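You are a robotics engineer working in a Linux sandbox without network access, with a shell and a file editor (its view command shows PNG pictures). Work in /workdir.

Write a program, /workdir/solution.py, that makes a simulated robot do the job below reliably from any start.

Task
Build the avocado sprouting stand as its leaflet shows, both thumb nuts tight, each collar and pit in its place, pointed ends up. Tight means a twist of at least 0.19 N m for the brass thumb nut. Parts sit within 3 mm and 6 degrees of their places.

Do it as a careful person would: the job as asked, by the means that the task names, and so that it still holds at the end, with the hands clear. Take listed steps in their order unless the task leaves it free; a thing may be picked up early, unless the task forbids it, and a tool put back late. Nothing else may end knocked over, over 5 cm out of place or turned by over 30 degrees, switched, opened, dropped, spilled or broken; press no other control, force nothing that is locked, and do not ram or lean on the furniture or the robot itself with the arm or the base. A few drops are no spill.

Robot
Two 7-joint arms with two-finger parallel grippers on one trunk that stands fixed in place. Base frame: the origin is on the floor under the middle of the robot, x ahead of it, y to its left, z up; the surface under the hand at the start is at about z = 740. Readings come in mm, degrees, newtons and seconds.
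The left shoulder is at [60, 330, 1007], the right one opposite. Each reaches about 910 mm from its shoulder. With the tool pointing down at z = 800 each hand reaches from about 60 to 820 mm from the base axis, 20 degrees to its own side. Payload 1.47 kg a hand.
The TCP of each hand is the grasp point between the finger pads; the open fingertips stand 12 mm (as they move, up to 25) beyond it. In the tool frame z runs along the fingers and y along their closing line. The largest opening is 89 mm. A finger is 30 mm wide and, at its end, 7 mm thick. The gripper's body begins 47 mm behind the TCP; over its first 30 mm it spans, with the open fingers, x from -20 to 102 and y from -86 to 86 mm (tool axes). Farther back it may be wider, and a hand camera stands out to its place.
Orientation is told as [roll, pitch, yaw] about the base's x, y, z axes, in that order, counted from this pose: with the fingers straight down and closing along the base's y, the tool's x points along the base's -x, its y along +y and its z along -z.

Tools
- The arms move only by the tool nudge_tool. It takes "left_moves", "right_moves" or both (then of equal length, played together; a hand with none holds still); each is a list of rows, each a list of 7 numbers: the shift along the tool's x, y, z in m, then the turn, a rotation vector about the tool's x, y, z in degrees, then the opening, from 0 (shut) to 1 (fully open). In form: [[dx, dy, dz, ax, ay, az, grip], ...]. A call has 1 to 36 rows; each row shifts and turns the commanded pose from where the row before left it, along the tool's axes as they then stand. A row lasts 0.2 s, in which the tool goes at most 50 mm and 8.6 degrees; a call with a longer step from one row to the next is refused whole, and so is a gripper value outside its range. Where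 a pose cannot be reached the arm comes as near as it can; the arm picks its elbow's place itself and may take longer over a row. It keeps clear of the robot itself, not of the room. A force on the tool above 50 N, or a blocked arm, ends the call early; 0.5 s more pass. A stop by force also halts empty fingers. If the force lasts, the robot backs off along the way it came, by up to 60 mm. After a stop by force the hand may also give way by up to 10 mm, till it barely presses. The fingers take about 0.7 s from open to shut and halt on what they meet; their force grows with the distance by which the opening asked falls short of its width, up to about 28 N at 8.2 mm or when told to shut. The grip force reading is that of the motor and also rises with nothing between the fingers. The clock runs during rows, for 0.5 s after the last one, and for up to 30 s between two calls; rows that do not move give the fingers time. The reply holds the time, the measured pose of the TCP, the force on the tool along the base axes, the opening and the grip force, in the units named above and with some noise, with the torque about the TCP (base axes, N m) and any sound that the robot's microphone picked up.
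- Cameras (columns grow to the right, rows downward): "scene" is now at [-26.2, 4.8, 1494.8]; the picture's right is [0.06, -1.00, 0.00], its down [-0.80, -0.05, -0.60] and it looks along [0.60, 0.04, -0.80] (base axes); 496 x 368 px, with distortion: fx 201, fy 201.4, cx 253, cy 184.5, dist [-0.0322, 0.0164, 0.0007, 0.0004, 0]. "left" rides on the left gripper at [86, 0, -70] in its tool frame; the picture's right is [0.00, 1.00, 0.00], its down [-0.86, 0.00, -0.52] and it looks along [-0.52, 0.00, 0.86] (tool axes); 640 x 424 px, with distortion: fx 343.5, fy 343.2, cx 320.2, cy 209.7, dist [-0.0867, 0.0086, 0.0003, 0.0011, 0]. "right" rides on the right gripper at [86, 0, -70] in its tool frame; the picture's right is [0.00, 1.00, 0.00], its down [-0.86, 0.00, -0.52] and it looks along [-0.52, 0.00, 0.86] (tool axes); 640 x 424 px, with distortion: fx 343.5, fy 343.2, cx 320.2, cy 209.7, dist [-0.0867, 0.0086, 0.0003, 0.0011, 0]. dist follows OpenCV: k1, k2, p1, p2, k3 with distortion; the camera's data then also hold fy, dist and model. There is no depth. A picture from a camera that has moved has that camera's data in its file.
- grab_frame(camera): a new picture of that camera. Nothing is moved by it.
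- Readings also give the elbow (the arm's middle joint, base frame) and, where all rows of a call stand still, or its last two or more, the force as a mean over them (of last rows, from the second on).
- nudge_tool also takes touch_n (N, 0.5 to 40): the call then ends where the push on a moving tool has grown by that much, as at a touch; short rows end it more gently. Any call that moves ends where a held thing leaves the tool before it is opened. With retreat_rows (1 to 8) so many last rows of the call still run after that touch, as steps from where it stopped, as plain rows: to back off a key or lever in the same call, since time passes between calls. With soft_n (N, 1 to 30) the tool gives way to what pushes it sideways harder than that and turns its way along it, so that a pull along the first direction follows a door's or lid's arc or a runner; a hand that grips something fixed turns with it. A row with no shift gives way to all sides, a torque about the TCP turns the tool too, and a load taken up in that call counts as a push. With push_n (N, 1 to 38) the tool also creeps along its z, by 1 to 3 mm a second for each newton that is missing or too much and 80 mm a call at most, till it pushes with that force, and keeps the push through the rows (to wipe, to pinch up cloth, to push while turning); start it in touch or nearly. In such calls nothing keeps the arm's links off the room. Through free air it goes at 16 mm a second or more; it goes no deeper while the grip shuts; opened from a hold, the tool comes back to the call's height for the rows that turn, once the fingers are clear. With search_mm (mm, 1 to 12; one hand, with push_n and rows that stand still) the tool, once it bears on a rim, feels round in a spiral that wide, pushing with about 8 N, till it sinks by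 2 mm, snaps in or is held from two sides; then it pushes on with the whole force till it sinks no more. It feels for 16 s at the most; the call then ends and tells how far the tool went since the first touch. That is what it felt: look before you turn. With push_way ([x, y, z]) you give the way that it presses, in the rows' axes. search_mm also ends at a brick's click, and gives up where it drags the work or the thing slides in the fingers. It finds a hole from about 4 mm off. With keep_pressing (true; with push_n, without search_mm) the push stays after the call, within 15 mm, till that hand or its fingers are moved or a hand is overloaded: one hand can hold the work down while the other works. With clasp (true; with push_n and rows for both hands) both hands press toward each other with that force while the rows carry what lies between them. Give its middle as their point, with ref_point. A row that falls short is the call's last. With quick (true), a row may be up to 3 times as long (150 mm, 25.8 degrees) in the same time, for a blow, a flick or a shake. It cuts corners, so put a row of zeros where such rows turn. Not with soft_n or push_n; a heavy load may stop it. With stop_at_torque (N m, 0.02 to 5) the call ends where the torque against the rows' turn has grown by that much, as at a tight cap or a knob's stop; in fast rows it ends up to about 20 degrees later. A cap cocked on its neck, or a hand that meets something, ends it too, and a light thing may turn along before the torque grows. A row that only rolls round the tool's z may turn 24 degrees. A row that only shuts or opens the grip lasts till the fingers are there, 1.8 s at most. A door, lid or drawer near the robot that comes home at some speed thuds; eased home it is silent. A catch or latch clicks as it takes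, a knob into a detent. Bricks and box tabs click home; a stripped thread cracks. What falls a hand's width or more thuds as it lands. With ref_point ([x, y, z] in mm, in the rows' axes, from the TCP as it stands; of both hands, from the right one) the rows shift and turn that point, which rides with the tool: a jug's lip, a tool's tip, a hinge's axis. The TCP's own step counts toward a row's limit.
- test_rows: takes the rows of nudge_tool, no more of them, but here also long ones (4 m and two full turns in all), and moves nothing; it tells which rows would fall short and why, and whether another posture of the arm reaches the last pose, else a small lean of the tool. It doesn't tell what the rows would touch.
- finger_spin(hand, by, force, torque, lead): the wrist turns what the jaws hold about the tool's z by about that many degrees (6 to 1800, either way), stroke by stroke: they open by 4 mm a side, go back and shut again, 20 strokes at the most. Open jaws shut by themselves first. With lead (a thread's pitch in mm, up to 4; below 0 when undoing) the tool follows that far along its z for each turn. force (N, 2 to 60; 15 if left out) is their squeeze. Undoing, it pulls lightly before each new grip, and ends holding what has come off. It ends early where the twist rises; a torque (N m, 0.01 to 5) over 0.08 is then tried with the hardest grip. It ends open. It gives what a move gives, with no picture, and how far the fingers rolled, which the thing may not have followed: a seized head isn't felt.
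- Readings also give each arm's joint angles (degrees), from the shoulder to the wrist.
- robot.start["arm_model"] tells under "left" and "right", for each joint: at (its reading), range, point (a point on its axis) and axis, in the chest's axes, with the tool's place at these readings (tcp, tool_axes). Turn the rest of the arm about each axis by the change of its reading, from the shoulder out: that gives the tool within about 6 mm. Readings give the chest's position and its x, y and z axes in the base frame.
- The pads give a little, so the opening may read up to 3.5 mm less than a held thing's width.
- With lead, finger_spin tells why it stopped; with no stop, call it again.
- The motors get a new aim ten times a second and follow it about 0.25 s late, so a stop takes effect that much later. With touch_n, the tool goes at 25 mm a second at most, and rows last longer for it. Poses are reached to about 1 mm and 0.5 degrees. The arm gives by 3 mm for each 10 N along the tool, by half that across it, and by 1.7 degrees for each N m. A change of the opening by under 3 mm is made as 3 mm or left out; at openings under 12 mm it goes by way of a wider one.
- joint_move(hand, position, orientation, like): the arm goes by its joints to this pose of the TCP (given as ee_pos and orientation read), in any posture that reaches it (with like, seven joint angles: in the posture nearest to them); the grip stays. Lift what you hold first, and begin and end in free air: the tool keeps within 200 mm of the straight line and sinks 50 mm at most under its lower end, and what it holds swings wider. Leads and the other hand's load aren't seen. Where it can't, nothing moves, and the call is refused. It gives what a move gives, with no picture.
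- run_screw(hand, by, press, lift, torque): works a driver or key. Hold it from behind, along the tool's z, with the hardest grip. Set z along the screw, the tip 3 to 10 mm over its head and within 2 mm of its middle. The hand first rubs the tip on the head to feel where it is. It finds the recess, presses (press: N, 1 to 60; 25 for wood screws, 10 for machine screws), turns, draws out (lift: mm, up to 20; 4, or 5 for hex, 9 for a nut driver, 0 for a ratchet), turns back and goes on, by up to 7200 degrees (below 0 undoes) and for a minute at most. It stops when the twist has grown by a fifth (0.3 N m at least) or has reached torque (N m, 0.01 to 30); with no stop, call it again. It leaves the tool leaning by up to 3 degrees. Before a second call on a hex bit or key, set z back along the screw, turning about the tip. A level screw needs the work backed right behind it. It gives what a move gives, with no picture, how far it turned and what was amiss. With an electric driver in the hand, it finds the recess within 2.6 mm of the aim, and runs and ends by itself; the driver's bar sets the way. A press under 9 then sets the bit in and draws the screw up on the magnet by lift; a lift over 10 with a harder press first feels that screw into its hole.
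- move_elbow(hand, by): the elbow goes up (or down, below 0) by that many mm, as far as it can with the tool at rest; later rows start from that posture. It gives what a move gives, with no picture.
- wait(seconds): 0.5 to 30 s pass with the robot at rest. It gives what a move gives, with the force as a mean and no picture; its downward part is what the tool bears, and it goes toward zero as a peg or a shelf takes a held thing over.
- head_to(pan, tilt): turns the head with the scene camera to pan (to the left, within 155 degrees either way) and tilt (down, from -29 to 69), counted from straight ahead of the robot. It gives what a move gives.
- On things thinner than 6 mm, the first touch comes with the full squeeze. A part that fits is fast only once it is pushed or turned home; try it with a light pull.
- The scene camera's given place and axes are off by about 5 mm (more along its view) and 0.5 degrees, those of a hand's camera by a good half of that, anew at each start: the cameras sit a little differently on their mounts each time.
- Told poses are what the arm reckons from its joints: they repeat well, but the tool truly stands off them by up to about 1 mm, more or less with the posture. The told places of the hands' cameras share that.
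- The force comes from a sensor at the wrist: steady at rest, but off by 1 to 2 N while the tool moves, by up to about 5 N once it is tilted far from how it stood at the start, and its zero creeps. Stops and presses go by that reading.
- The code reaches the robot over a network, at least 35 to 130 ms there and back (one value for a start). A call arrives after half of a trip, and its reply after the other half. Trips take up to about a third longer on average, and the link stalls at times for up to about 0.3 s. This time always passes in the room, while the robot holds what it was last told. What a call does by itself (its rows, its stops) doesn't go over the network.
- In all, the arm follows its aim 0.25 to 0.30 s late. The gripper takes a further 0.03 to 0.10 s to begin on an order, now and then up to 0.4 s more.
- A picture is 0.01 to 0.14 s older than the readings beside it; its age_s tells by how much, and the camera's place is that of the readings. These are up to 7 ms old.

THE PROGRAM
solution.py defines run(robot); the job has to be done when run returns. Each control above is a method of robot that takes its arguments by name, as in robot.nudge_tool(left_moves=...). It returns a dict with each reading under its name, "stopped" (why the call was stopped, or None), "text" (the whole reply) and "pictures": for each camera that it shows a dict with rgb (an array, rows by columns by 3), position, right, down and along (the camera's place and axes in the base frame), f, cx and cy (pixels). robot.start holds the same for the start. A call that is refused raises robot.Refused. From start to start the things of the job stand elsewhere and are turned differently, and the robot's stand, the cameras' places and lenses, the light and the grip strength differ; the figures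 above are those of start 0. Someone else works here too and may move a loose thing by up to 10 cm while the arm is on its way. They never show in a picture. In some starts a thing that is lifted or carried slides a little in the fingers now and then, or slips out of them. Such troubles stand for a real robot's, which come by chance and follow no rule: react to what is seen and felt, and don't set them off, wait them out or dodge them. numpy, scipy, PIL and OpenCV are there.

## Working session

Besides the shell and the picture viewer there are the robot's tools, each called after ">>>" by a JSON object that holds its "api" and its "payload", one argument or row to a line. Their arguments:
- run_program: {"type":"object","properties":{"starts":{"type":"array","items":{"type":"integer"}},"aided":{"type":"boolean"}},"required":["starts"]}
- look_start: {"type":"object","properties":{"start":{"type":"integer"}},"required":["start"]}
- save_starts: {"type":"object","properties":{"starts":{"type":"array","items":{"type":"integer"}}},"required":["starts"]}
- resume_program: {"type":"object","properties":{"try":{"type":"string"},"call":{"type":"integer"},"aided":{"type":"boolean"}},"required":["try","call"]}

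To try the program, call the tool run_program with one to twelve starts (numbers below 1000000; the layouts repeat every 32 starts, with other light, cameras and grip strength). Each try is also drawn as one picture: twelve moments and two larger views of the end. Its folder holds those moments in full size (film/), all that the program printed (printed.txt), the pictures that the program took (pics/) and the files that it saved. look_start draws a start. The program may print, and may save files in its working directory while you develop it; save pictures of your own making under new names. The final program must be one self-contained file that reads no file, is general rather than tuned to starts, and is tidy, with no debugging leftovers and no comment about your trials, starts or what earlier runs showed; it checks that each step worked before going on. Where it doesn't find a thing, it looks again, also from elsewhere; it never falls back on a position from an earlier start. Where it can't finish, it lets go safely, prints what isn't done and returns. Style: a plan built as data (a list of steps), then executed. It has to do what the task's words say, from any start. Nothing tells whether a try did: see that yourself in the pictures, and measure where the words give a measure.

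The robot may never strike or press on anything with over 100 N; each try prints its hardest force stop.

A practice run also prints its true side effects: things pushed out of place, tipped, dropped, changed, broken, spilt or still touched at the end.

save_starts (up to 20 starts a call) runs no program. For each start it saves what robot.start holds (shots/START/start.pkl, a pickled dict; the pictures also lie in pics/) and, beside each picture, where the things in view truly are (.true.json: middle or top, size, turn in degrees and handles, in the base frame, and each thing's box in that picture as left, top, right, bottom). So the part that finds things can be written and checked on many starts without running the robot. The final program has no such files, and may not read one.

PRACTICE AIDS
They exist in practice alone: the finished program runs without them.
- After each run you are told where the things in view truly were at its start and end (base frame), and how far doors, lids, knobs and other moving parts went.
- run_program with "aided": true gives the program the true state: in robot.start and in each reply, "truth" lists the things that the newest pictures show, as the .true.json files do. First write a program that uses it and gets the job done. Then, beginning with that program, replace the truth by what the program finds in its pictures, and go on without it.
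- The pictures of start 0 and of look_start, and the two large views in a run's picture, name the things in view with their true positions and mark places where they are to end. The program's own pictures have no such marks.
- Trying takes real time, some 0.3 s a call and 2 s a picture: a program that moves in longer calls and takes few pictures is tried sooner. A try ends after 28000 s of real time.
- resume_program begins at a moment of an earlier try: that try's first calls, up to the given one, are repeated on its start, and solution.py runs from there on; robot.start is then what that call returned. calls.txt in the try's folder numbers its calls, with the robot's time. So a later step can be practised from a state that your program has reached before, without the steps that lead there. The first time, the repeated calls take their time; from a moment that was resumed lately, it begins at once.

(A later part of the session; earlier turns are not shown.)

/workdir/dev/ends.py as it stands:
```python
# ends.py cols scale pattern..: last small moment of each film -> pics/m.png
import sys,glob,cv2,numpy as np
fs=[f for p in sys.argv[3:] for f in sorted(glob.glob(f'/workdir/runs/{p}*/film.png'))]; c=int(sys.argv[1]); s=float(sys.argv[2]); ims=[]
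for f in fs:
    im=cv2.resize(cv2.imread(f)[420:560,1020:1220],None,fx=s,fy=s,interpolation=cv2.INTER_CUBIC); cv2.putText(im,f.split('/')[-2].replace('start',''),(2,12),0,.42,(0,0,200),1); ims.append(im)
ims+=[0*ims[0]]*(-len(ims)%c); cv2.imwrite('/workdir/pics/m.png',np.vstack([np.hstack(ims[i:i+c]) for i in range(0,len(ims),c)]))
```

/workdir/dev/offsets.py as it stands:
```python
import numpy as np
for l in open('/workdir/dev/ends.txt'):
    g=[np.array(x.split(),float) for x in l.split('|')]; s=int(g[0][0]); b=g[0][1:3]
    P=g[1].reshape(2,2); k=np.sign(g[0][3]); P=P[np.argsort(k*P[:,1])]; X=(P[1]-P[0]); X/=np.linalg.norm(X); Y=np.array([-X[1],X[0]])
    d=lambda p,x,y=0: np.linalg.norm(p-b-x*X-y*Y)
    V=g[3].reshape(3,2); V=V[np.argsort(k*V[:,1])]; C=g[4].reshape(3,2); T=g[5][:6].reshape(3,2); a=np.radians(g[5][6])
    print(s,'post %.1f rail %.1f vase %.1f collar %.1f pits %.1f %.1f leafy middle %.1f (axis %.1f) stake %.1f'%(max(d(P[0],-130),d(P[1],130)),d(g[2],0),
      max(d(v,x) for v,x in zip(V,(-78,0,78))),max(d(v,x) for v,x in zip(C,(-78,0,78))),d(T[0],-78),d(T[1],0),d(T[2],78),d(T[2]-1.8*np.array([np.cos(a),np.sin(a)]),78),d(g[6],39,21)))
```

View /workdir/pics/m2.png

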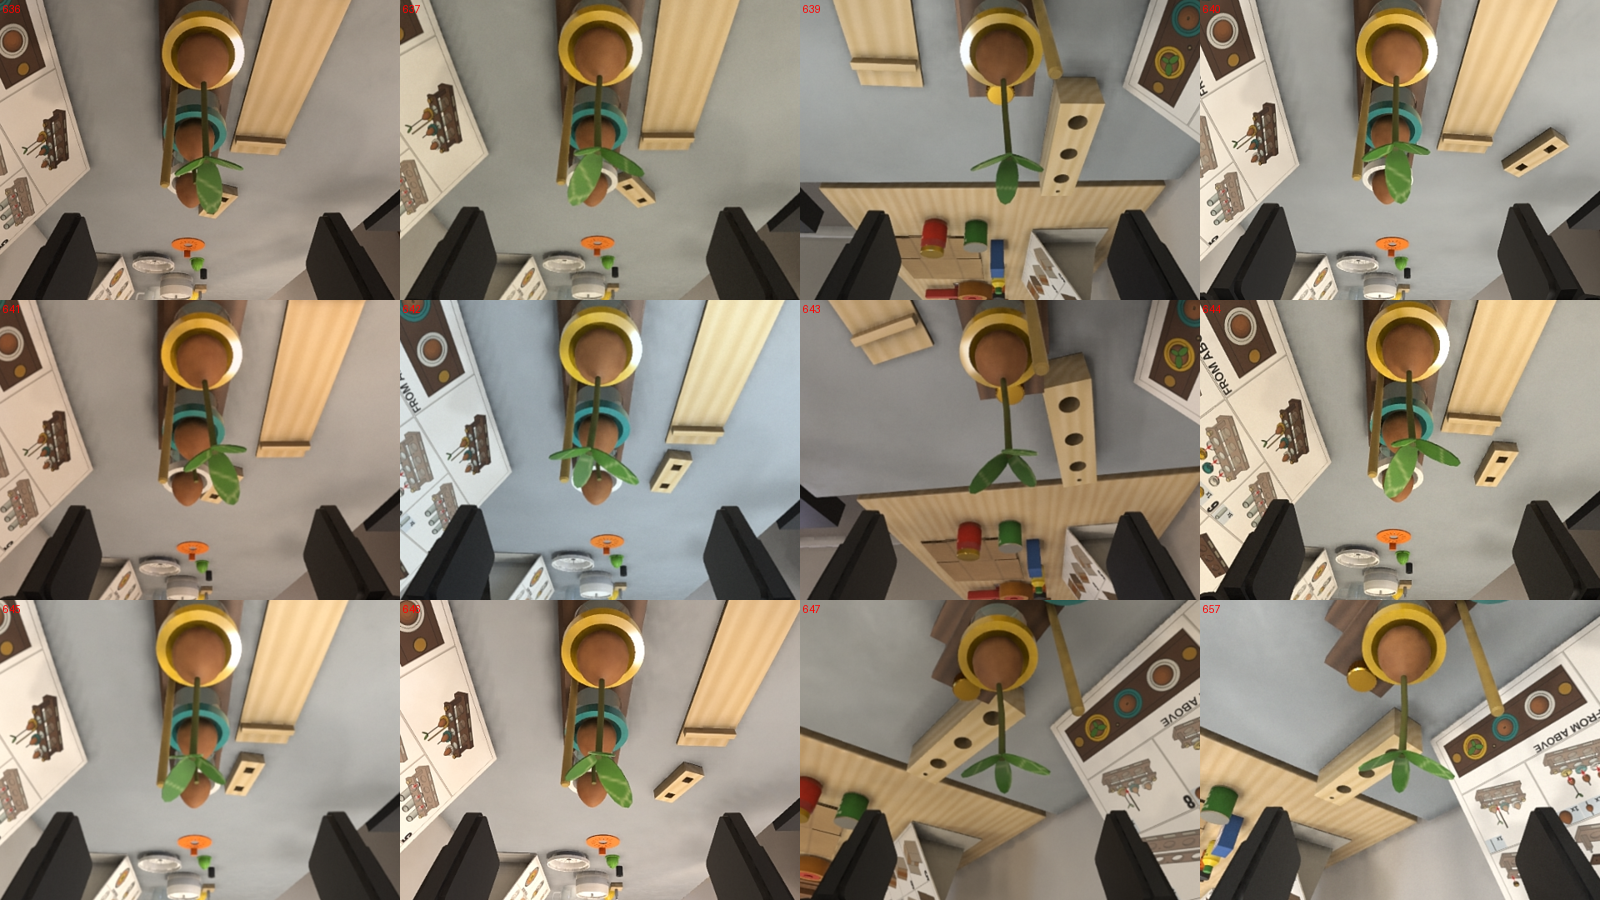

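>>> {"api": "run_program", "payload": {
  "starts": [648,649,746,651,652,653,654,655,656,658,659,660]
}}

```text
start 648: the program ran to its end; ended at 1634 s after 723 calls; force stops 0; side effects: none; picture: runs/065_start648/film.png
truly, at the start (base frame, mm): sprouting stand base middle [654.0, -18.0, 751.0], turned -95.0 degrees; stand post middle [548.0, 254.0, 791.0], turned -87.0 degrees; stand post middle [551.0, 198.0, 791.0], turned -87.0 degrees; vase rail middle [541.0, -74.0, 762.0], turned 92.0 degrees; glass vase middle [748.0, -90.0, 790.0], turned 89.0 degrees; white pit collar middle [544.0, -269.0, 749.0], turned 11.0 degrees; bare avocado pit middle [731.0, -342.0, 809.0], turned -93.0 degrees; glass vase middle [675.0, 184.0, 790.0], turned -85.0 degrees; teal pit collar middle [545.0, -381.0, 749.0], turned -29.0 degrees; sprouted avocado pit middle [728.0, -402.0, 807.0], turned -93.0 degrees; glass vase middle [415.0, 61.0, 790.0], turned -178.0 degrees; yellow pit collar middle [395.0, -80.0, 749.0], turned -97.0 degrees; leafy avocado pit middle [787.0, -478.0, 755.0], turned -33.0 degrees; bamboo stake middle [726.0, -437.0, 852.0], turned -93.0 degrees; brass thumb nut middle [689.0, 309.0, 748.0], turned -118.0 degrees; brass thumb nut middle [627.0, 262.0, 748.0], turned 179.0 degrees
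truly, at the end (base frame, mm): sprouting stand base middle [645.0, -23.0, 751.0], turned -97.0 degrees; stand post middle [628.0, -152.0, 793.0], turned -10.0 degrees; stand post middle [661.0, 106.0, 793.0], turned -100.0 degrees; vase rail middle [645.0, -22.0, 824.0], turned -97.0 degrees; glass vase middle [635.0, -100.0, 806.0], turned 128.0 degrees; white pit collar middle [655.0, 55.0, 857.0], turned 48.0 degrees; bare avocado pit middle [655.0, 55.0, 874.0], turned -101.0 degrees; glass vase middle [645.0, -23.0, 806.0], turned -123.0 degrees; teal pit collar middle [646.0, -22.0, 857.0], turned 8.0 degrees; sprouted avocado pit middle [646.0, -22.0, 871.0], turned -12.0 degrees; glass vase middle [656.0, 55.0, 806.0], turned 145.0 degrees; yellow pit collar middle [634.0, -100.0, 857.0], turned -88.0 degrees; leafy avocado pit middle [634.0, -99.0, 893.0], turned 103.0 degrees; bamboo stake middle [660.0, -64.0, 846.0], turned -43.0 degrees; brass thumb nut middle [662.0, 106.0, 837.0], turned -149.0 degrees; brass thumb nut middle [628.0, -152.0, 837.0], turned 98.0 degrees
Trouble with the post at the IN LEAF end: the part does not sit right.
Trouble with the post at the IN LEAF end: the part slipped out of the fingers.
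Trouble with the rail: the part slipped out of the fingers.
Trouble with the leafy pit: the part does not sit right.
Trouble with the stake: the part is not where it was seen.
The stand is built.

start 649: the program ran to its end; ended at 1222 s after 499 calls; force stops 0; side effects: none; picture: runs/065_start649/film.png
truly, at the start (base frame, mm): sprouting stand base middle [646.0, 40.0, 751.0], turned -90.0 degrees; stand post middle [469.0, 294.0, 791.0], turned -70.0 degrees; stand post middle [489.0, 242.0, 791.0], turned -70.0 degrees; vase rail middle [424.0, -16.0, 762.0], turned 165.0 degrees; glass vase middle [378.0, 265.0, 790.0], turned 177.0 degrees; white pit collar middle [481.0, -289.0, 749.0], turned -137.0 degrees; bare avocado pit middle [747.0, -237.0, 809.0], turned -90.0 degrees; glass vase middle [672.0, 264.0, 790.0], turned 50.0 degrees; teal pit collar middle [614.0, -165.0, 749.0], turned 2.0 degrees; sprouted avocado pit middle [747.0, -297.0, 807.0], turned -90.0 degrees; glass vase middle [739.0, 32.0, 790.0], turned 140.0 degrees; yellow pit collar middle [380.0, 45.0, 749.0], turned 118.0 degrees; leafy avocado pit middle [686.0, -237.0, 758.0], turned -162.0 degrees; bamboo stake middle [747.0, -332.0, 852.0], turned -90.0 degrees; brass thumb nut middle [562.0, 270.0, 748.0], turned -29.0 degrees; brass thumb nut middle [721.0, 353.0, 748.0], turned -77.0 degrees
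truly, at the end (base frame, mm): sprouting stand base middle [645.0, 40.0, 751.0], turned -90.0 degrees; stand post middle [644.0, -90.0, 793.0], turned -93.0 degrees; stand post middle [645.0, 170.0, 793.0], turned -3.0 degrees; vase rail middle [645.0, 40.0, 824.0], turned -90.0 degrees; glass vase middle [645.0, 117.0, 806.0], turned 131.0 degrees; white pit collar middle [646.0, 118.0, 857.0], turned -92.0 degrees; bare avocado pit middle [646.0, 118.0, 874.0], turned 0.0 degrees; glass vase middle [645.0, 39.0, 806.0], turned 4.0 degrees; teal pit collar middle [644.0, 39.0, 857.0], turned 123.0 degrees; sprouted avocado pit middle [644.0, 39.0, 871.0], turned 1.0 degrees; glass vase middle [644.0, -39.0, 806.0], turned 110.0 degrees; yellow pit collar middle [644.0, -39.0, 857.0], turned 119.0 degrees; leafy avocado pit middle [643.0, -39.0, 893.0], turned 167.0 degrees; bamboo stake middle [666.0, 1.0, 846.0], turned -30.0 degrees; brass thumb nut middle [644.0, -90.0, 837.0], turned 154.0 degrees; brass thumb nut middle [645.0, 170.0, 837.0], turned -92.0 degrees
Trouble with the thumb nut at the NEW end: the part is not where it was seen.
Trouble with the bare pit: the part does not sit right.
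The stand is built.

start 746: the program ran to its end; ended at 1403 s after 521 calls; force stops 0; side effects: none; picture: runs/065_start746/film.png
truly, at the start (base frame, mm): sprouting stand base middle [646.0, 40.0, 751.0], turned -90.0 degrees; stand post middle [455.0, 294.0, 791.0], turned -95.0 degrees; stand post middle [450.0, 238.0, 791.0], turned -95.0 degrees; vase rail middle [431.0, -124.0, 762.0], turned -179.0 degrees; glass vase middle [738.0, 81.0, 790.0], turned -119.0 degrees; white pit collar middle [530.0, -267.0, 749.0], turned 147.0 degrees; bare avocado pit middle [732.0, -213.0, 809.0], turned -88.0 degrees; glass vase middle [440.0, 72.0, 790.0], turned -29.0 degrees; teal pit collar middle [867.0, -312.0, 749.0], turned 82.0 degrees; sprouted avocado pit middle [734.0, -273.0, 807.0], turned -88.0 degrees; glass vase middle [627.0, 274.0, 790.0], turned 154.0 degrees; yellow pit collar middle [405.0, -114.0, 749.0], turned 41.0 degrees; leafy avocado pit middle [938.0, -174.0, 761.0], turned -53.0 degrees; bamboo stake middle [736.0, -309.0, 852.0], turned -88.0 degrees; brass thumb nut middle [349.0, 380.0, 748.0], turned -51.0 degrees; post holder middle [452.0, 266.0, 750.0], turned -95.0 degrees
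truly, at the end (base frame, mm): sprouting stand base middle [645.0, 42.0, 751.0], turned -90.0 degrees; stand post middle [644.0, -88.0, 793.0], turned -93.0 degrees; stand post middle [647.0, 172.0, 793.0], turned -3.0 degrees; vase rail middle [645.0, 42.0, 824.0], turned -90.0 degrees; glass vase middle [646.0, -36.0, 806.0], turned -164.0 degrees; white pit collar middle [646.0, 119.0, 857.0], turned 170.0 degrees; bare avocado pit middle [646.0, 119.0, 874.0], turned -88.0 degrees; glass vase middle [647.0, 119.0, 806.0], turned -55.0 degrees; teal pit collar middle [646.0, 42.0, 857.0], turned 82.0 degrees; sprouted avocado pit middle [645.0, 42.0, 871.0], turned 59.0 degrees; glass vase middle [646.0, 42.0, 806.0], turned 107.0 degrees; yellow pit collar middle [645.0, -36.0, 857.0], turned 56.0 degrees; leafy avocado pit middle [644.0, -37.0, 893.0], turned -171.0 degrees; bamboo stake middle [666.0, 2.0, 846.0], turned -29.0 degrees; brass thumb nut middle [644.0, -88.0, 837.0], turned 157.0 degrees; brass thumb nut middle [647.0, 172.0, 837.0], turned -93.0 degrees
truly, parts that move: brown carton left bottom flap turns from 90 (shut) to 0 (open) degrees: 0 at the start, 0 to 0 on the way, 0 at the end
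Trouble with the sprouted pit: the part does not sit right.
Trouble with the leafy pit: the part does not sit right.
The stand is built.

start 651: the program ran to its end; ended at 1044 s after 429 calls; force stops 0; side effects: none; picture: runs/065_start651/film.png
truly, at the start (base frame, mm): sprouting stand base middle [646.0, 26.0, 751.0], turned -90.0 degrees; stand post middle [512.0, 240.0, 791.0], turned -87.0 degrees; stand post middle [515.0, 184.0, 791.0], turned -87.0 degrees; vase rail middle [427.0, -113.0, 755.0], turned -17.0 degrees; glass vase middle [419.0, 82.0, 790.0], turned -110.0 degrees; white pit collar middle [562.0, -333.0, 749.0], turned 173.0 degrees; bare avocado pit middle [726.0, -288.0, 809.0], turned -93.0 degrees; glass vase middle [598.0, 230.0, 790.0], turned -32.0 degrees; teal pit collar middle [643.0, -253.0, 749.0], turned -91.0 degrees; sprouted avocado pit middle [722.0, -348.0, 807.0], turned -93.0 degrees; glass vase middle [738.0, 29.0, 790.0], turned 39.0 degrees; yellow pit collar middle [548.0, -252.0, 749.0], turned -97.0 degrees; leafy avocado pit middle [440.0, -227.0, 755.0], turned -123.0 degrees; bamboo stake middle [720.0, -384.0, 852.0], turned -93.0 degrees; brass thumb nut middle [641.0, 398.0, 748.0], turned 87.0 degrees; brass thumb nut middle [534.0, 310.0, 748.0], turned 70.0 degrees
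truly, at the end (base frame, mm): sprouting stand base middle [646.0, 27.0, 751.0], turned -90.0 degrees; stand post middle [645.0, -103.0, 793.0], turned -93.0 degrees; stand post middle [646.0, 157.0, 793.0], turned -3.0 degrees; vase rail middle [646.0, 27.0, 824.0], turned -90.0 degrees; glass vase middle [646.0, 105.0, 806.0], turned -140.0 degrees; white pit collar middle [647.0, 105.0, 857.0], turned -127.0 degrees; bare avocado pit middle [647.0, 105.0, 874.0], turned -94.0 degrees; glass vase middle [646.0, 28.0, 806.0], turned -62.0 degrees; teal pit collar middle [646.0, 28.0, 857.0], turned -60.0 degrees; sprouted avocado pit middle [646.0, 28.0, 871.0], turned -3.0 degrees; glass vase middle [646.0, -51.0, 806.0], turned 9.0 degrees; yellow pit collar middle [646.0, -50.0, 857.0], turned -67.0 degrees; leafy avocado pit middle [646.0, -52.0, 893.0], turned -95.0 degrees; bamboo stake middle [666.0, -13.0, 846.0], turned -35.0 degrees; brass thumb nut middle [646.0, 157.0, 837.0], turned 56.0 degrees; brass thumb nut middle [645.0, -103.0, 837.0], turned -21.0 degrees
Trouble with the leafy pit: the part does not sit right.
The stand is built.

start 652: the program ran to its end; ended at 1321 s after 571 calls; force stops 0; side effects: none; picture: runs/065_start652/film.png
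truly, at the start (base frame, mm): sprouting stand base middle [682.0, 60.0, 751.0], turned -79.0 degrees; stand post middle [501.0, 264.0, 791.0], turned -103.0 degrees; stand post middle [489.0, 210.0, 791.0], turned -103.0 degrees; vase rail middle [437.0, 7.0, 759.0], turned 155.0 degrees; glass vase middle [408.0, 190.0, 790.0], turned -101.0 degrees; white pit collar middle [657.0, -335.0, 749.0], turned -6.0 degrees; bare avocado pit middle [736.0, -300.0, 809.0], turned -88.0 degrees; glass vase middle [638.0, 379.0, 790.0], turned -149.0 degrees; teal pit collar middle [437.0, -267.0, 749.0], turned 41.0 degrees; sprouted avocado pit middle [738.0, -360.0, 807.0], turned -88.0 degrees; glass vase middle [734.0, 259.0, 790.0], turned -25.0 degrees; yellow pit collar middle [408.0, 64.0, 749.0], turned -58.0 degrees; leafy avocado pit middle [609.0, -202.0, 755.0], turned 1.0 degrees; brass thumb nut middle [380.0, 270.0, 748.0], turned 30.0 degrees; brass thumb nut middle [461.0, 333.0, 748.0], turned 92.0 degrees; post holder middle [495.0, 237.0, 750.0], turned -103.0 degrees
truly, at the end (base frame, mm): sprouting stand base middle [681.0, 60.0, 751.0], turned -79.0 degrees; stand post middle [656.0, 187.0, 793.0], turned -172.0 degrees; stand post middle [705.0, -68.0, 793.0], turned -81.0 degrees; vase rail middle [681.0, 61.0, 824.0], turned -79.0 degrees; glass vase middle [666.0, 137.0, 806.0], turned -131.0 degrees; white pit collar middle [666.0, 137.0, 857.0], turned 31.0 degrees; bare avocado pit middle [666.0, 137.0, 874.0], turned 49.0 degrees; glass vase middle [681.0, 59.0, 806.0], turned 177.0 degrees; teal pit collar middle [681.0, 59.0, 857.0], turned 67.0 degrees; sprouted avocado pit middle [681.0, 59.0, 871.0], turned 17.0 degrees;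 glass vase middle [695.0, -16.0, 806.0], turned -74.0 degrees; yellow pit collar middle [695.0, -16.0, 857.0], turned -61.0 degrees; leafy avocado pit middle [694.0, -15.0, 893.0], turned 109.0 degrees; bamboo stake middle [709.0, 25.0, 846.0], turned -121.0 degrees; brass thumb nut middle [705.0, -67.0, 837.0], turned -27.0 degrees; brass thumb nut middle [656.0, 187.0, 837.0], turned 74.0 degrees
Trouble with the white collar: the part slipped out of the fingers.
Trouble with the bare pit: the part does not sit right.
Trouble with the bare pit: the part does not sit right.
Trouble with the sprouted pit: the part does not sit right.
Trouble with the leafy pit: the part does not sit right.
Trouble with the leafy pit: the part is not where it was seen.
The stand is built.

start 653: the program ran to its end; ended at 1228 s after 496 calls; force stops 0; side effects: none; picture: runs/065_start653/film.png
truly, at the start (base frame, mm): sprouting stand base middle [659.0, 6.0, 751.0], turned -83.0 degrees; stand post middle [495.0, 239.0, 791.0], turned -82.0 degrees; stand post middle [503.0, 183.0, 791.0], turned -82.0 degrees; vase rail middle [392.0, 118.0, 744.0], turned -91.0 degrees; glass vase middle [746.0, 318.0, 790.0], turned 169.0 degrees; white pit collar middle [621.0, -242.0, 749.0], turned -108.0 degrees; bare avocado pit middle [733.0, -265.0, 809.0], turned -91.0 degrees; glass vase middle [681.0, 210.0, 790.0], turned 2.0 degrees; teal pit collar middle [813.0, -309.0, 749.0], turned 9.0 degrees; sprouted avocado pit middle [732.0, -325.0, 807.0], turned -91.0 degrees; glass vase middle [673.0, 387.0, 790.0], turned -159.0 degrees; yellow pit collar middle [525.0, -229.0, 749.0], turned -158.0 degrees; leafy avocado pit middle [740.0, -57.0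, 755.0], turned 173.0 degrees; bamboo stake middle [731.0, -360.0, 852.0], turned -91.0 degrees; brass thumb nut middle [654.0, 264.0, 748.0], turned -100.0 degrees; brass thumb nut middle [555.0, 271.0, 748.0], turned 86.0 degrees
truly, at the end (base frame, mm): sprouting stand base middle [618.0, 6.0, 751.0], turned -83.0 degrees; stand post middle [634.0, -124.0, 793.0], turned -85.0 degrees; stand post middle [603.0, 135.0, 793.0], turned 5.0 degrees; vase rail middle [619.0, 6.0, 824.0], turned -83.0 degrees; glass vase middle [629.0, -71.0, 806.0], turned 116.0 degrees; white pit collar middle [609.0, 83.0, 857.0], turned -71.0 degrees; bare avocado pit middle [609.0, 83.0, 874.0], turned -84.0 degrees; glass vase middle [619.0, 7.0, 806.0], turned -6.0 degrees; teal pit collar middle [619.0, 6.0, 857.0], turned 120.0 degrees; sprouted avocado pit middle [619.0, 6.0, 871.0], turned -25.0 degrees; glass vase middle [609.0, 83.0, 806.0], turned 148.0 degrees; yellow pit collar middle [629.0, -72.0, 857.0], turned -121.0 degrees; leafy avocado pit middle [629.0, -71.0, 893.0], turned 68.0 degrees; bamboo stake middle [645.0, -31.0, 846.0], turned -25.0 degrees; brass thumb nut middle [635.0, -124.0, 837.0], turned 59.0 degrees; brass thumb nut middle [603.0, 135.0, 837.0], turned 48.0 degrees
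truly, parts that move: brown carton left bottom flap turns from 90 (shut) to 0 (open) degrees: 0 at the start, 0 to 0 on the way, 0 at the end; brown carton left wall turns from 90 (shut) to 0 (open) degrees: 2 at the start, 2 to 2 on the way, 2 at the end
Trouble with the rail: the part is not where it was seen.
Trouble with the leafy pit: the part has shifted.
The stand is built.

start 654: the program ran to its end; ended at 1094 s after 442 calls; force stops 0; side effects: none; picture: runs/065_start654/film.png
truly, at the start (base frame, mm): sprouting stand base middle [634.0, -69.0, 751.0], turned -86.0 degrees; stand post middle [534.0, 189.0, 791.0], turned -77.0 degrees; stand post middle [547.0, 135.0, 791.0], turned -77.0 degrees; vase rail middle [440.0, -116.0, 755.0], turned -87.0 degrees; glass vase middle [733.0, -185.0, 790.0], turned 174.0 degrees; white pit collar middle [661.0, -420.0, 749.0], turned -103.0 degrees; bare avocado pit middle [745.0, -338.0, 809.0], turned -86.0 degrees; glass vase middle [375.0, 147.0, 790.0], turned -105.0 degrees; teal pit collar middle [424.0, -361.0, 749.0], turned 156.0 degrees; sprouted avocado pit middle [749.0, -398.0, 807.0], turned -86.0 degrees; glass vase middle [657.0, 328.0, 790.0], turned 60.0 degrees; yellow pit collar middle [569.0, -349.0, 749.0], turned 105.0 degrees; leafy avocado pit middle [696.0, -290.0, 757.0], turned -7.0 degrees; bamboo stake middle [751.0, -433.0, 852.0], turned -86.0 degrees; brass thumb nut middle [764.0, -89.0, 748.0], turned 52.0 degrees; brass thumb nut middle [687.0, 128.0, 748.0], turned -7.0 degrees
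truly, at the end (base frame, mm): sprouting stand base middle [633.0, -69.0, 751.0], turned -87.0 degrees; stand post middle [641.0, -199.0, 793.0], turned -89.0 degrees; vase rail middle [633.0, -69.0, 824.0], turned -87.0 degrees; glass vase middle [633.0, -69.0, 806.0], turned -167.0 degrees; white pit collar middle [629.0, 9.0, 857.0], turned -99.0 degrees; bare avocado pit middle [629.0, 9.0, 874.0], turned -97.0 degrees; glass vase middle [628.0, 9.0, 806.0], turned -132.0 degrees; teal pit collar middle [633.0, -69.0, 857.0], turned -155.0 degrees; sprouted avocado pit middle [633.0, -69.0, 871.0], turned -8.0 degrees; glass vase middle [638.0, -146.0, 806.0], turned 18.0 degrees; yellow pit collar middle [639.0, -147.0, 857.0], turned 153.0 degrees; leafy avocado pit middle [638.0, -145.0, 893.0], turned 103.0 degrees; bamboo stake middle [656.0, -107.0, 846.0], turned -145.0 degrees; brass thumb nut middle [641.0, -199.0, 837.0], turned 53.0 degrees; brass thumb nut middle [626.0, 61.0, 837.0], turned -51.0 degrees; salsa jar middle [495.0, -650.0, 778.0], turned -90.0 degrees
Trouble with the leafy pit: joint_move was refused: it found no way there; nothing moved.
The stand is built.

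start 655: the program ran to its end; ended at 1309 s after 484 calls; force stops 0; side effects: none; picture: runs/065_start655/film.png
truly, at the start (base frame, mm): sprouting stand base middle [672.0, -27.0, 751.0], turned -96.0 degrees; stand post middle [577.0, 284.0, 791.0], turned -94.0 degrees; stand post middle [573.0, 228.0, 791.0], turned -94.0 degrees; vase rail middle [473.0, -25.0, 754.0], turned 68.0 degrees; glass vase middle [760.0, 299.0, 790.0], turned -161.0 degrees; white pit collar middle [631.0, -355.0, 749.0], turned 129.0 degrees; bare avocado pit middle [741.0, -285.0, 809.0], turned -90.0 degrees; glass vase middle [449.0, 222.0, 790.0], turned -104.0 degrees; teal pit collar middle [644.0, -258.0, 749.0], turned -84.0 degrees; sprouted avocado pit middle [741.0, -345.0, 807.0], turned -90.0 degrees; glass vase middle [692.0, 218.0, 790.0], turned -46.0 degrees; yellow pit collar middle [547.0, -236.0, 749.0], turned -81.0 degrees; leafy avocado pit middle [796.0, -282.0, 758.0], turned 175.0 degrees; bamboo stake middle [741.0, -380.0, 852.0], turned -90.0 degrees; brass thumb nut middle [497.0, 308.0, 748.0], turned -31.0 degrees; brass thumb nut middle [616.0, 342.0, 748.0], turned 100.0 degrees
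truly, at the end (base frame, mm): sprouting stand base middle [671.0, -26.0, 751.0], turned -96.0 degrees; stand post middle [658.0, -156.0, 793.0], turned -98.0 degrees; stand post middle [685.0, 103.0, 793.0], turned -8.0 degrees; vase rail middle [671.0, -26.0, 824.0], turned -96.0 degrees; glass vase middle [664.0, -104.0, 806.0], turned 149.0 degrees; white pit collar middle [679.0, 52.0, 857.0], turned 124.0 degrees; bare avocado pit middle [679.0, 52.0, 874.0], turned -97.0 degrees; glass vase middle [679.0, 52.0, 806.0], turned -154.0 degrees; teal pit collar middle [672.0, -26.0, 857.0], turned -45.0 degrees; sprouted avocado pit middle [672.0, -26.0, 871.0], turned 9.0 degrees; glass vase middle [671.0, -25.0, 806.0], turned -83.0 degrees; yellow pit collar middle [664.0, -104.0, 857.0], turned -54.0 degrees; leafy avocado pit middle [664.0, -103.0, 893.0], turned 84.0 degrees; bamboo stake middle [688.0, -67.0, 846.0], turned -36.0 degrees; brass thumb nut middle [685.0, 103.0, 837.0], turned -67.0 degrees; brass thumb nut middle [658.0, -156.0, 837.0], turned -11.0 degrees
truly, parts that move: brown carton left bottom flap turns from 90 (shut) to 0 (open) degrees: 0 at the start, 0 to 0 on the way, 0 at the end
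Trouble with the yellow collar: the hand met something on the way down.
The stand is built.

start 656: the program ran to its end; ended at 1265 s after 543 calls; force stops 0; side effects: none; picture: runs/065_start656/film.png
truly, at the start (base frame, mm): sprouting stand base middle [646.0, -110.0, 751.0], turned -90.0 degrees; stand post middle [412.0, 40.0, 791.0], turned -77.0 degrees; stand post middle [425.0, -15.0, 791.0], turned -77.0 degrees; vase rail middle [558.0, -135.0, 759.0], turned 89.0 degrees; glass vase middle [737.0, -26.0, 790.0], turned 47.0 degrees; white pit collar middle [522.0, -411.0, 749.0], turned 15.0 degrees; bare avocado pit middle [717.0, -385.0, 809.0], turned -86.0 degrees; glass vase middle [625.0, 86.0, 790.0], turned 86.0 degrees; teal pit collar middle [615.0, -367.0, 749.0], turned 16.0 degrees; sprouted avocado pit middle [721.0, -445.0, 807.0], turned -86.0 degrees; glass vase middle [706.0, 110.0, 790.0], turned -169.0 degrees; yellow pit collar middle [345.0, -210.0, 749.0], turned -169.0 degrees; leafy avocado pit middle [817.0, -417.0, 755.0], turned -154.0 degrees; bamboo stake middle [723.0, -481.0, 852.0], turned -86.0 degrees; brass thumb nut middle [338.0, 173.0, 748.0], turned 102.0 degrees; brass thumb nut middle [638.0, 175.0, 748.0], turned -150.0 degrees
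truly, at the end (base frame, mm): sprouting stand base middle [665.0, -108.0, 751.0], turned -91.0 degrees; stand post middle [668.0, 22.0, 793.0], turned -93.0 degrees; stand post middle [662.0, -238.0, 793.0], turned -94.0 degrees; vase rail middle [665.0, -109.0, 824.0], turned -91.0 degrees; glass vase middle [663.0, -186.0, 806.0], turned -163.0 degrees; white pit collar middle [667.0, -30.0, 857.0], turned 74.0 degrees; bare avocado pit middle [667.0, -30.0, 874.0], turned -103.0 degrees; glass vase middle [667.0, -30.0, 806.0], turned 71.0 degrees; teal pit collar middle [665.0, -108.0, 857.0], turned 45.0 degrees; sprouted avocado pit middle [665.0, -108.0, 871.0], turned 2.0 degrees; glass vase middle [665.0, -108.0, 806.0], turned 164.0 degrees; yellow pit collar middle [663.0, -186.0, 857.0], turned -156.0 degrees; leafy avocado pit middle [664.0, -185.0, 893.0], turned 63.0 degrees; bamboo stake middle [685.0, -147.0, 846.0], turned -137.0 degrees; brass thumb nut middle [669.0, 22.0, 837.0], turned 86.0 degrees; brass thumb nut middle [662.0, -238.0, 837.0], turned 69.0 degrees
Trouble with the vase at SPROUTED: the part slipped out of the fingers.
Trouble with the vase at IN LEAF: the part has shifted.
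Trouble with the sprouted pit: the part does not sit right.
The stand is built.

start 658: the program ran to its end; ended at 1675 s after 700 calls; force stops 0; side effects: none; picture: runs/065_start658/film.png
truly, at the start (base frame, mm): sprouting stand base middle [653.0, -33.0, 751.0], turned 86.0 degrees; stand post middle [574.0, 257.0, 791.0], turned -86.0 degrees; stand post middle [578.0, 202.0, 791.0], turned -86.0 degrees; vase rail middle [513.0, -292.0, 762.0], turned 97.0 degrees; glass vase middle [679.0, 214.0, 790.0], turned -45.0 degrees; white pit collar middle [527.0, -387.0, 749.0], turned 175.0 degrees; bare avocado pit middle [728.0, -337.0, 809.0], turned -88.0 degrees; glass vase middle [751.0, -26.0, 790.0], turned 111.0 degrees; teal pit collar middle [496.0, -293.0, 749.0], turned 127.0 degrees; sprouted avocado pit middle [731.0, -397.0, 807.0], turned -88.0 degrees; glass vase middle [384.0, 48.0, 790.0], turned -72.0 degrees; yellow pit collar middle [814.0, -396.0, 749.0], turned 39.0 degrees; leafy avocado pit middle [640.0, -326.0, 755.0], turned -174.0 degrees; bamboo stake middle [732.0, -432.0, 852.0], turned -88.0 degrees; brass thumb nut middle [451.0, 100.0, 748.0], turned -31.0 degrees; brass thumb nut middle [453.0, -18.0, 748.0], turned 119.0 degrees
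truly, at the end (base frame, mm): sprouting stand base middle [652.0, -32.0, 751.0], turned 86.0 degrees; stand post middle [661.0, 98.0, 793.0], turned -97.0 degrees; stand post middle [643.0, -162.0, 793.0], turned 173.0 degrees; vase rail middle [651.0, -32.0, 824.0], turned 86.0 degrees; glass vase middle [652.0, -31.0, 806.0], turned -68.0 degrees; white pit collar middle [646.0, -110.0, 857.0], turned -160.0 degrees; bare avocado pit middle [646.0, -110.0, 874.0], turned -124.0 degrees; glass vase middle [658.0, 46.0, 806.0], turned 122.0 degrees; teal pit collar middle [653.0, -31.0, 857.0], turned 165.0 degrees; sprouted avocado pit middle [653.0, -31.0, 871.0], turned -2.0 degrees; glass vase middle [645.0, -110.0, 806.0], turned -64.0 degrees; yellow pit collar middle [657.0, 46.0, 857.0], turned 124.0 degrees; leafy avocado pit middle [658.0, 45.0, 893.0], turned -46.0 degrees; bamboo stake middle [634.0, 8.0, 846.0], turned -18.0 degrees; brass thumb nut middle [661.0, 98.0, 837.0], turned -97.0 degrees; brass thumb nut middle [643.0, -162.0, 837.0], turned 114.0 degrees
Trouble with the rail: the part slipped out of the fingers.
Trouble with the leafy pit: the part does not sit right.
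Trouble with the leafy pit: the part does not sit right.
Trouble with the leafy pit: the part does not sit right.
The stand is built.

start 659: the program ran to its end; ended at 1537 s after 626 calls; force stops 0; side effects: none; picture: runs/065_start659/film.png
truly, at the start (base frame, mm): sprouting stand base middle [637.0, -4.0, 751.0], turned -89.0 degrees; stand post middle [568.0, 285.0, 791.0], turned -83.0 degrees; stand post middle [575.0, 229.0, 791.0], turned -83.0 degrees; vase rail middle [452.0, -181.0, 744.0], turned -76.0 degrees; glass vase middle [438.0, 227.0, 790.0], turned -79.0 degrees; white pit collar middle [740.0, -69.0, 749.0], turned -152.0 degrees; bare avocado pit middle [732.0, -299.0, 809.0], turned -89.0 degrees; glass vase middle [380.0, 18.0, 790.0], turned 123.0 degrees; teal pit collar middle [827.0, -387.0, 749.0], turned 151.0 degrees; sprouted avocado pit middle [733.0, -359.0, 807.0], turned -89.0 degrees; glass vase middle [655.0, 196.0, 790.0], turned -148.0 degrees; yellow pit collar middle [637.0, -257.0, 749.0], turned -122.0 degrees; leafy avocado pit middle [838.0, -272.0, 755.0], turned -36.0 degrees; bamboo stake middle [734.0, -395.0, 852.0], turned -89.0 degrees; brass thumb nut middle [642.0, 397.0, 748.0], turned 104.0 degrees; brass thumb nut middle [548.0, 438.0, 748.0], turned 97.0 degrees
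truly, at the end (base frame, mm): sprouting stand base middle [636.0, -5.0, 751.0], turned -90.0 degrees; stand post middle [636.0, -135.0, 793.0], turned -93.0 degrees; stand post middle [636.0, 126.0, 793.0], turned -92.0 degrees; vase rail middle [637.0, -4.0, 824.0], turned -90.0 degrees; glass vase middle [636.0, 74.0, 806.0], turned -122.0 degrees; white pit collar middle [636.0, 74.0, 857.0], turned -152.0 degrees; bare avocado pit middle [636.0, 74.0, 874.0], turned -134.0 degrees; glass vase middle [636.0, -4.0, 806.0], turned 124.0 degrees; teal pit collar middle [635.0, -4.0, 857.0], turned -104.0 degrees; sprouted avocado pit middle [635.0, -4.0, 871.0], turned 47.0 degrees; glass vase middle [636.0, -82.0, 806.0], turned -178.0 degrees; yellow pit collar middle [637.0, -82.0, 857.0], turned -93.0 degrees; leafy avocado pit middle [637.0, -79.0, 893.0], turned 64.0 degrees; bamboo stake middle [657.0, -43.0, 846.0], turned -149.0 degrees; brass thumb nut middle [636.0, -135.0, 837.0], turned 29.0 degrees; brass thumb nut middle [636.0, 126.0, 837.0], turned 54.0 degrees
truly, parts that move: brown carton left bottom flap turns from 90 (shut) to 0 (open) degrees: 0 at the start, 0 to 0 on the way, 0 at the end
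Trouble with the thumb nut at the IN LEAF end: the part slipped out of the fingers.
Trouble with the bare pit: the part does not sit right.
Trouble with the sprouted pit: the part does not sit right.
Trouble with the sprouted pit: the part does not sit right.
The stand is built.

start 660: the program ran to its end; ended at 1043 s after 405 calls; force stops 0; side effects: none; picture: runs/065_start660/film.png
truly, at the start (base frame, mm): sprouting stand base middle [643.0, -39.0, 751.0], turned -85.0 degrees; stand post middle [544.0, 199.0, 791.0], turned -85.0 degrees; stand post middle [548.0, 143.0, 791.0], turned -85.0 degrees; vase rail middle [457.0, -244.0, 758.0], turned -80.0 degrees; glass vase middle [618.0, 211.0, 790.0], turned -89.0 degrees; white pit collar middle [569.0, -373.0, 749.0], turned -64.0 degrees; bare avocado pit middle [708.0, -334.0, 809.0], turned -66.0 degrees; glass vase middle [526.0, 281.0, 790.0], turned 20.0 degrees; teal pit collar middle [445.0, -324.0, 749.0], turned 99.0 degrees; sprouted avocado pit middle [733.0, -389.0, 807.0], turned -66.0 degrees; glass vase middle [746.0, -97.0, 790.0], turned -77.0 degrees; yellow pit collar middle [598.0, -260.0, 749.0], turned 90.0 degrees; leafy avocado pit middle [666.0, -426.0, 753.0], turned -2.0 degrees; bamboo stake middle [747.0, -421.0, 852.0], turned -66.0 degrees; brass thumb nut middle [414.0, 153.0, 748.0], turned 14.0 degrees; brass thumb nut middle [733.0, -24.0, 748.0], turned -55.0 degrees
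truly, at the end (base frame, mm): sprouting stand base middle [642.0, -39.0, 751.0], turned -86.0 degrees; stand post middle [652.0, -168.0, 793.0], turned -88.0 degrees; stand post middle [633.0, 91.0, 793.0], turned 2.0 degrees; vase rail middle [642.0, -39.0, 824.0], turned -85.0 degrees; glass vase middle [643.0, -39.0, 806.0], turned -115.0 degrees; white pit collar middle [636.0, 39.0, 857.0], turned -13.0 degrees; bare avocado pit middle [636.0, 40.0, 874.0], turned 15.0 degrees; glass vase middle [636.0, 39.0, 806.0], turned -36.0 degrees; teal pit collar middle [644.0, -40.0, 857.0], turned 148.0 degrees; sprouted avocado pit middle [644.0, -40.0, 871.0], turned -16.0 degrees; glass vase middle [649.0, -116.0, 806.0], turned -26.0 degrees; yellow pit collar middle [649.0, -116.0, 857.0], turned 139.0 degrees; leafy avocado pit middle [650.0, -115.0, 893.0], turned 68.0 degrees; bamboo stake middle [666.0, -76.0, 846.0], turned -93.0 degrees; brass thumb nut middle [633.0, 91.0, 837.0], turned 6.0 degrees; brass thumb nut middle [652.0, -168.0, 837.0], turned -20.0 degrees
Trouble with the stake: the part has shifted.
The stand is built.
```

```bash
cd /workdir && cat >> dev/ends.txt <<'E'
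648 645 -23 -97 | 628 -152 661 106 | 645 -22 | 635 -100 645 -23 656 55 | 655 55 646 -22 634 -100 | 655 55 646 -22 634 -99 103 | 660 -64
649 645 40 -90 | 644 -90 645 170 | 645 40 | 645 117 645 39 644 -39 | 646 118 644 39 644 -39 | 646 118 644 39 643 -39 167 | 666 1
746 645 42 -90 | 644 -88 647 172 | 645 42 | 646 -36 647 119 646 42 | 646 119 646 42 645 -36 | 646 119 645 42 644 -37 -171 | 666 2
651 646 27 -90 | 645 -103 646 157 | 646 27 | 646 105 646 28 646 -51 | 647 105 646 28 646 -50 | 647 105 646 28 646 -52 -95 | 666 -13
652 681 60 -79 | 656 187 705 -68 | 681 61 | 666 137 681 59 695 -16 | 666 137 681 59 695 -16 | 666 137 681 59 694 -15 109 | 709 25
653 618 6 -83 | 634 -124 603 135 | 619 6 | 629 -71 619 7 609 83 | 609 83 619 6 629 -72 | 609 83 619 6 629 -71 68 | 645 -31
654 633 -69 -87 | 641 -199 626 61 | 633 -69 | 633 -69 628 9 638 -146 | 629 9 633 -69 639 -147 | 629 9 633 -69 638 -145 103 | 656 -107
655 671 -26 -96 | 658 -156 685 103 | 671 -26 | 664 -104 679 52 671 -25 | 679 52 672 -26 664 -104 | 679 52 672 -26 664 -103 84 | 688 -67
656 665 -108 -91 | 668 22 662 -238 | 665 -109 | 663 -186 667 -30 665 -108 | 667 -30 665 -108 663 -186 | 667 -30 665 -108 664 -185 63 | 685 -147
658 652 -32 86 | 661 98 643 -162 | 651 -32 | 652 -31 658 46 645 -110 | 646 -110 653 -31 657 46 | 646 -110 653 -31 658 45 -46 | 634 8
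659 636 -5 -90 | 636 -135 636 126 | 637 -4 | 636 74 636 -4 636 -82 | 636 74 635 -4 637 -82 | 636 74 635 -4 637 -79 64 | 657 -43
660 642 -39 -86 | 652 -168 633 91 | 642 -39 | 643 -39 636 39 649 -116 | 636 39 644 -40 649 -116 | 636 40 644 -40 650 -115 68 | 666 -76
E
python dev/offsets.py | tail -12; python dev/ends.py 4 1.8 065; python - <<'P'
import glob
from PIL import Image, ImageDraw
tiles=[]
for d in sorted(glob.glob('runs/065_start*')):
    f=sorted(glob.glob(d+'/pics/*.png'))[-1]
    im=Image.open(f).convert('RGB').crop((80,20,560,380)).resize((400,300)); ImageDraw.Draw(im).text((3,3),d[-3:],fill='red'); tiles.append(im)
M=Image.new('RGB',(1600,900))
for i,t in enumerate(tiles): M.paste(t,(400*(i%4),300*(i//4)))
M.save('pics/m2.png')
P
```

```text
648 post 0.5 rail 1.0 vase 1.3 collar 1.4 pits 0.6 1.4 leafy middle 1.8 (axis 0.8) stake 0.9
649 post 0.5 rail 0.0 vase 1.2 collar 1.4 pits 0.7 1.4 leafy middle 2.0 (axis 1.4) stake 0.2
746 post 0.5 rail 0.0 vase 1.9 collar 1.0 pits 1.0 0.0 leafy middle 1.0 (axis 1.8) stake 0.9
651 post 0.5 rail 0.0 vase 1.0 collar 1.0 pits 0.7 1.0 leafy middle 1.0 (axis 0.9) stake 1.3
652 post 0.8 rail 1.0 vase 1.0 collar 1.0 pits 0.5 1.0 leafy middle 2.3 (axis 1.1) stake 0.7
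653 post 1.1 rail 1.0 vase 1.8 collar 1.8 pits 0.5 1.0 leafy middle 1.8 (axis 1.6) stake 1.7
654 post 0.6 rail 0.0 vase 1.0 collar 1.5 pits 0.5 0.0 leafy middle 1.9 (axis 0.9) stake 0.3
655 post 0.8 rail 0.0 vase 1.2 collar 1.2 pits 0.4 1.0 leafy middle 1.2 (axis 1.5) stake 0.2
656 post 0.0 rail 1.0 vase 0.2 collar 0.2 pits 0.2 0.0 leafy middle 1.3 (axis 0.6) stake 0.5
658 post 0.3 rail 1.0 vase 1.6 collar 1.4 pits 0.6 1.4 leafy middle 1.0 (axis 0.8) stake 0.4
659 post 1.0 rail 1.4 vase 1.0 collar 1.4 pits 1.0 1.4 leafy middle 4.1 (axis 2.4) stake 1.0
660 post 0.8 rail 0.0 vase 1.5 collar 2.2 pits 1.2 2.2 leafy middle 2.9 (axis 1.6) stake 0.4
```

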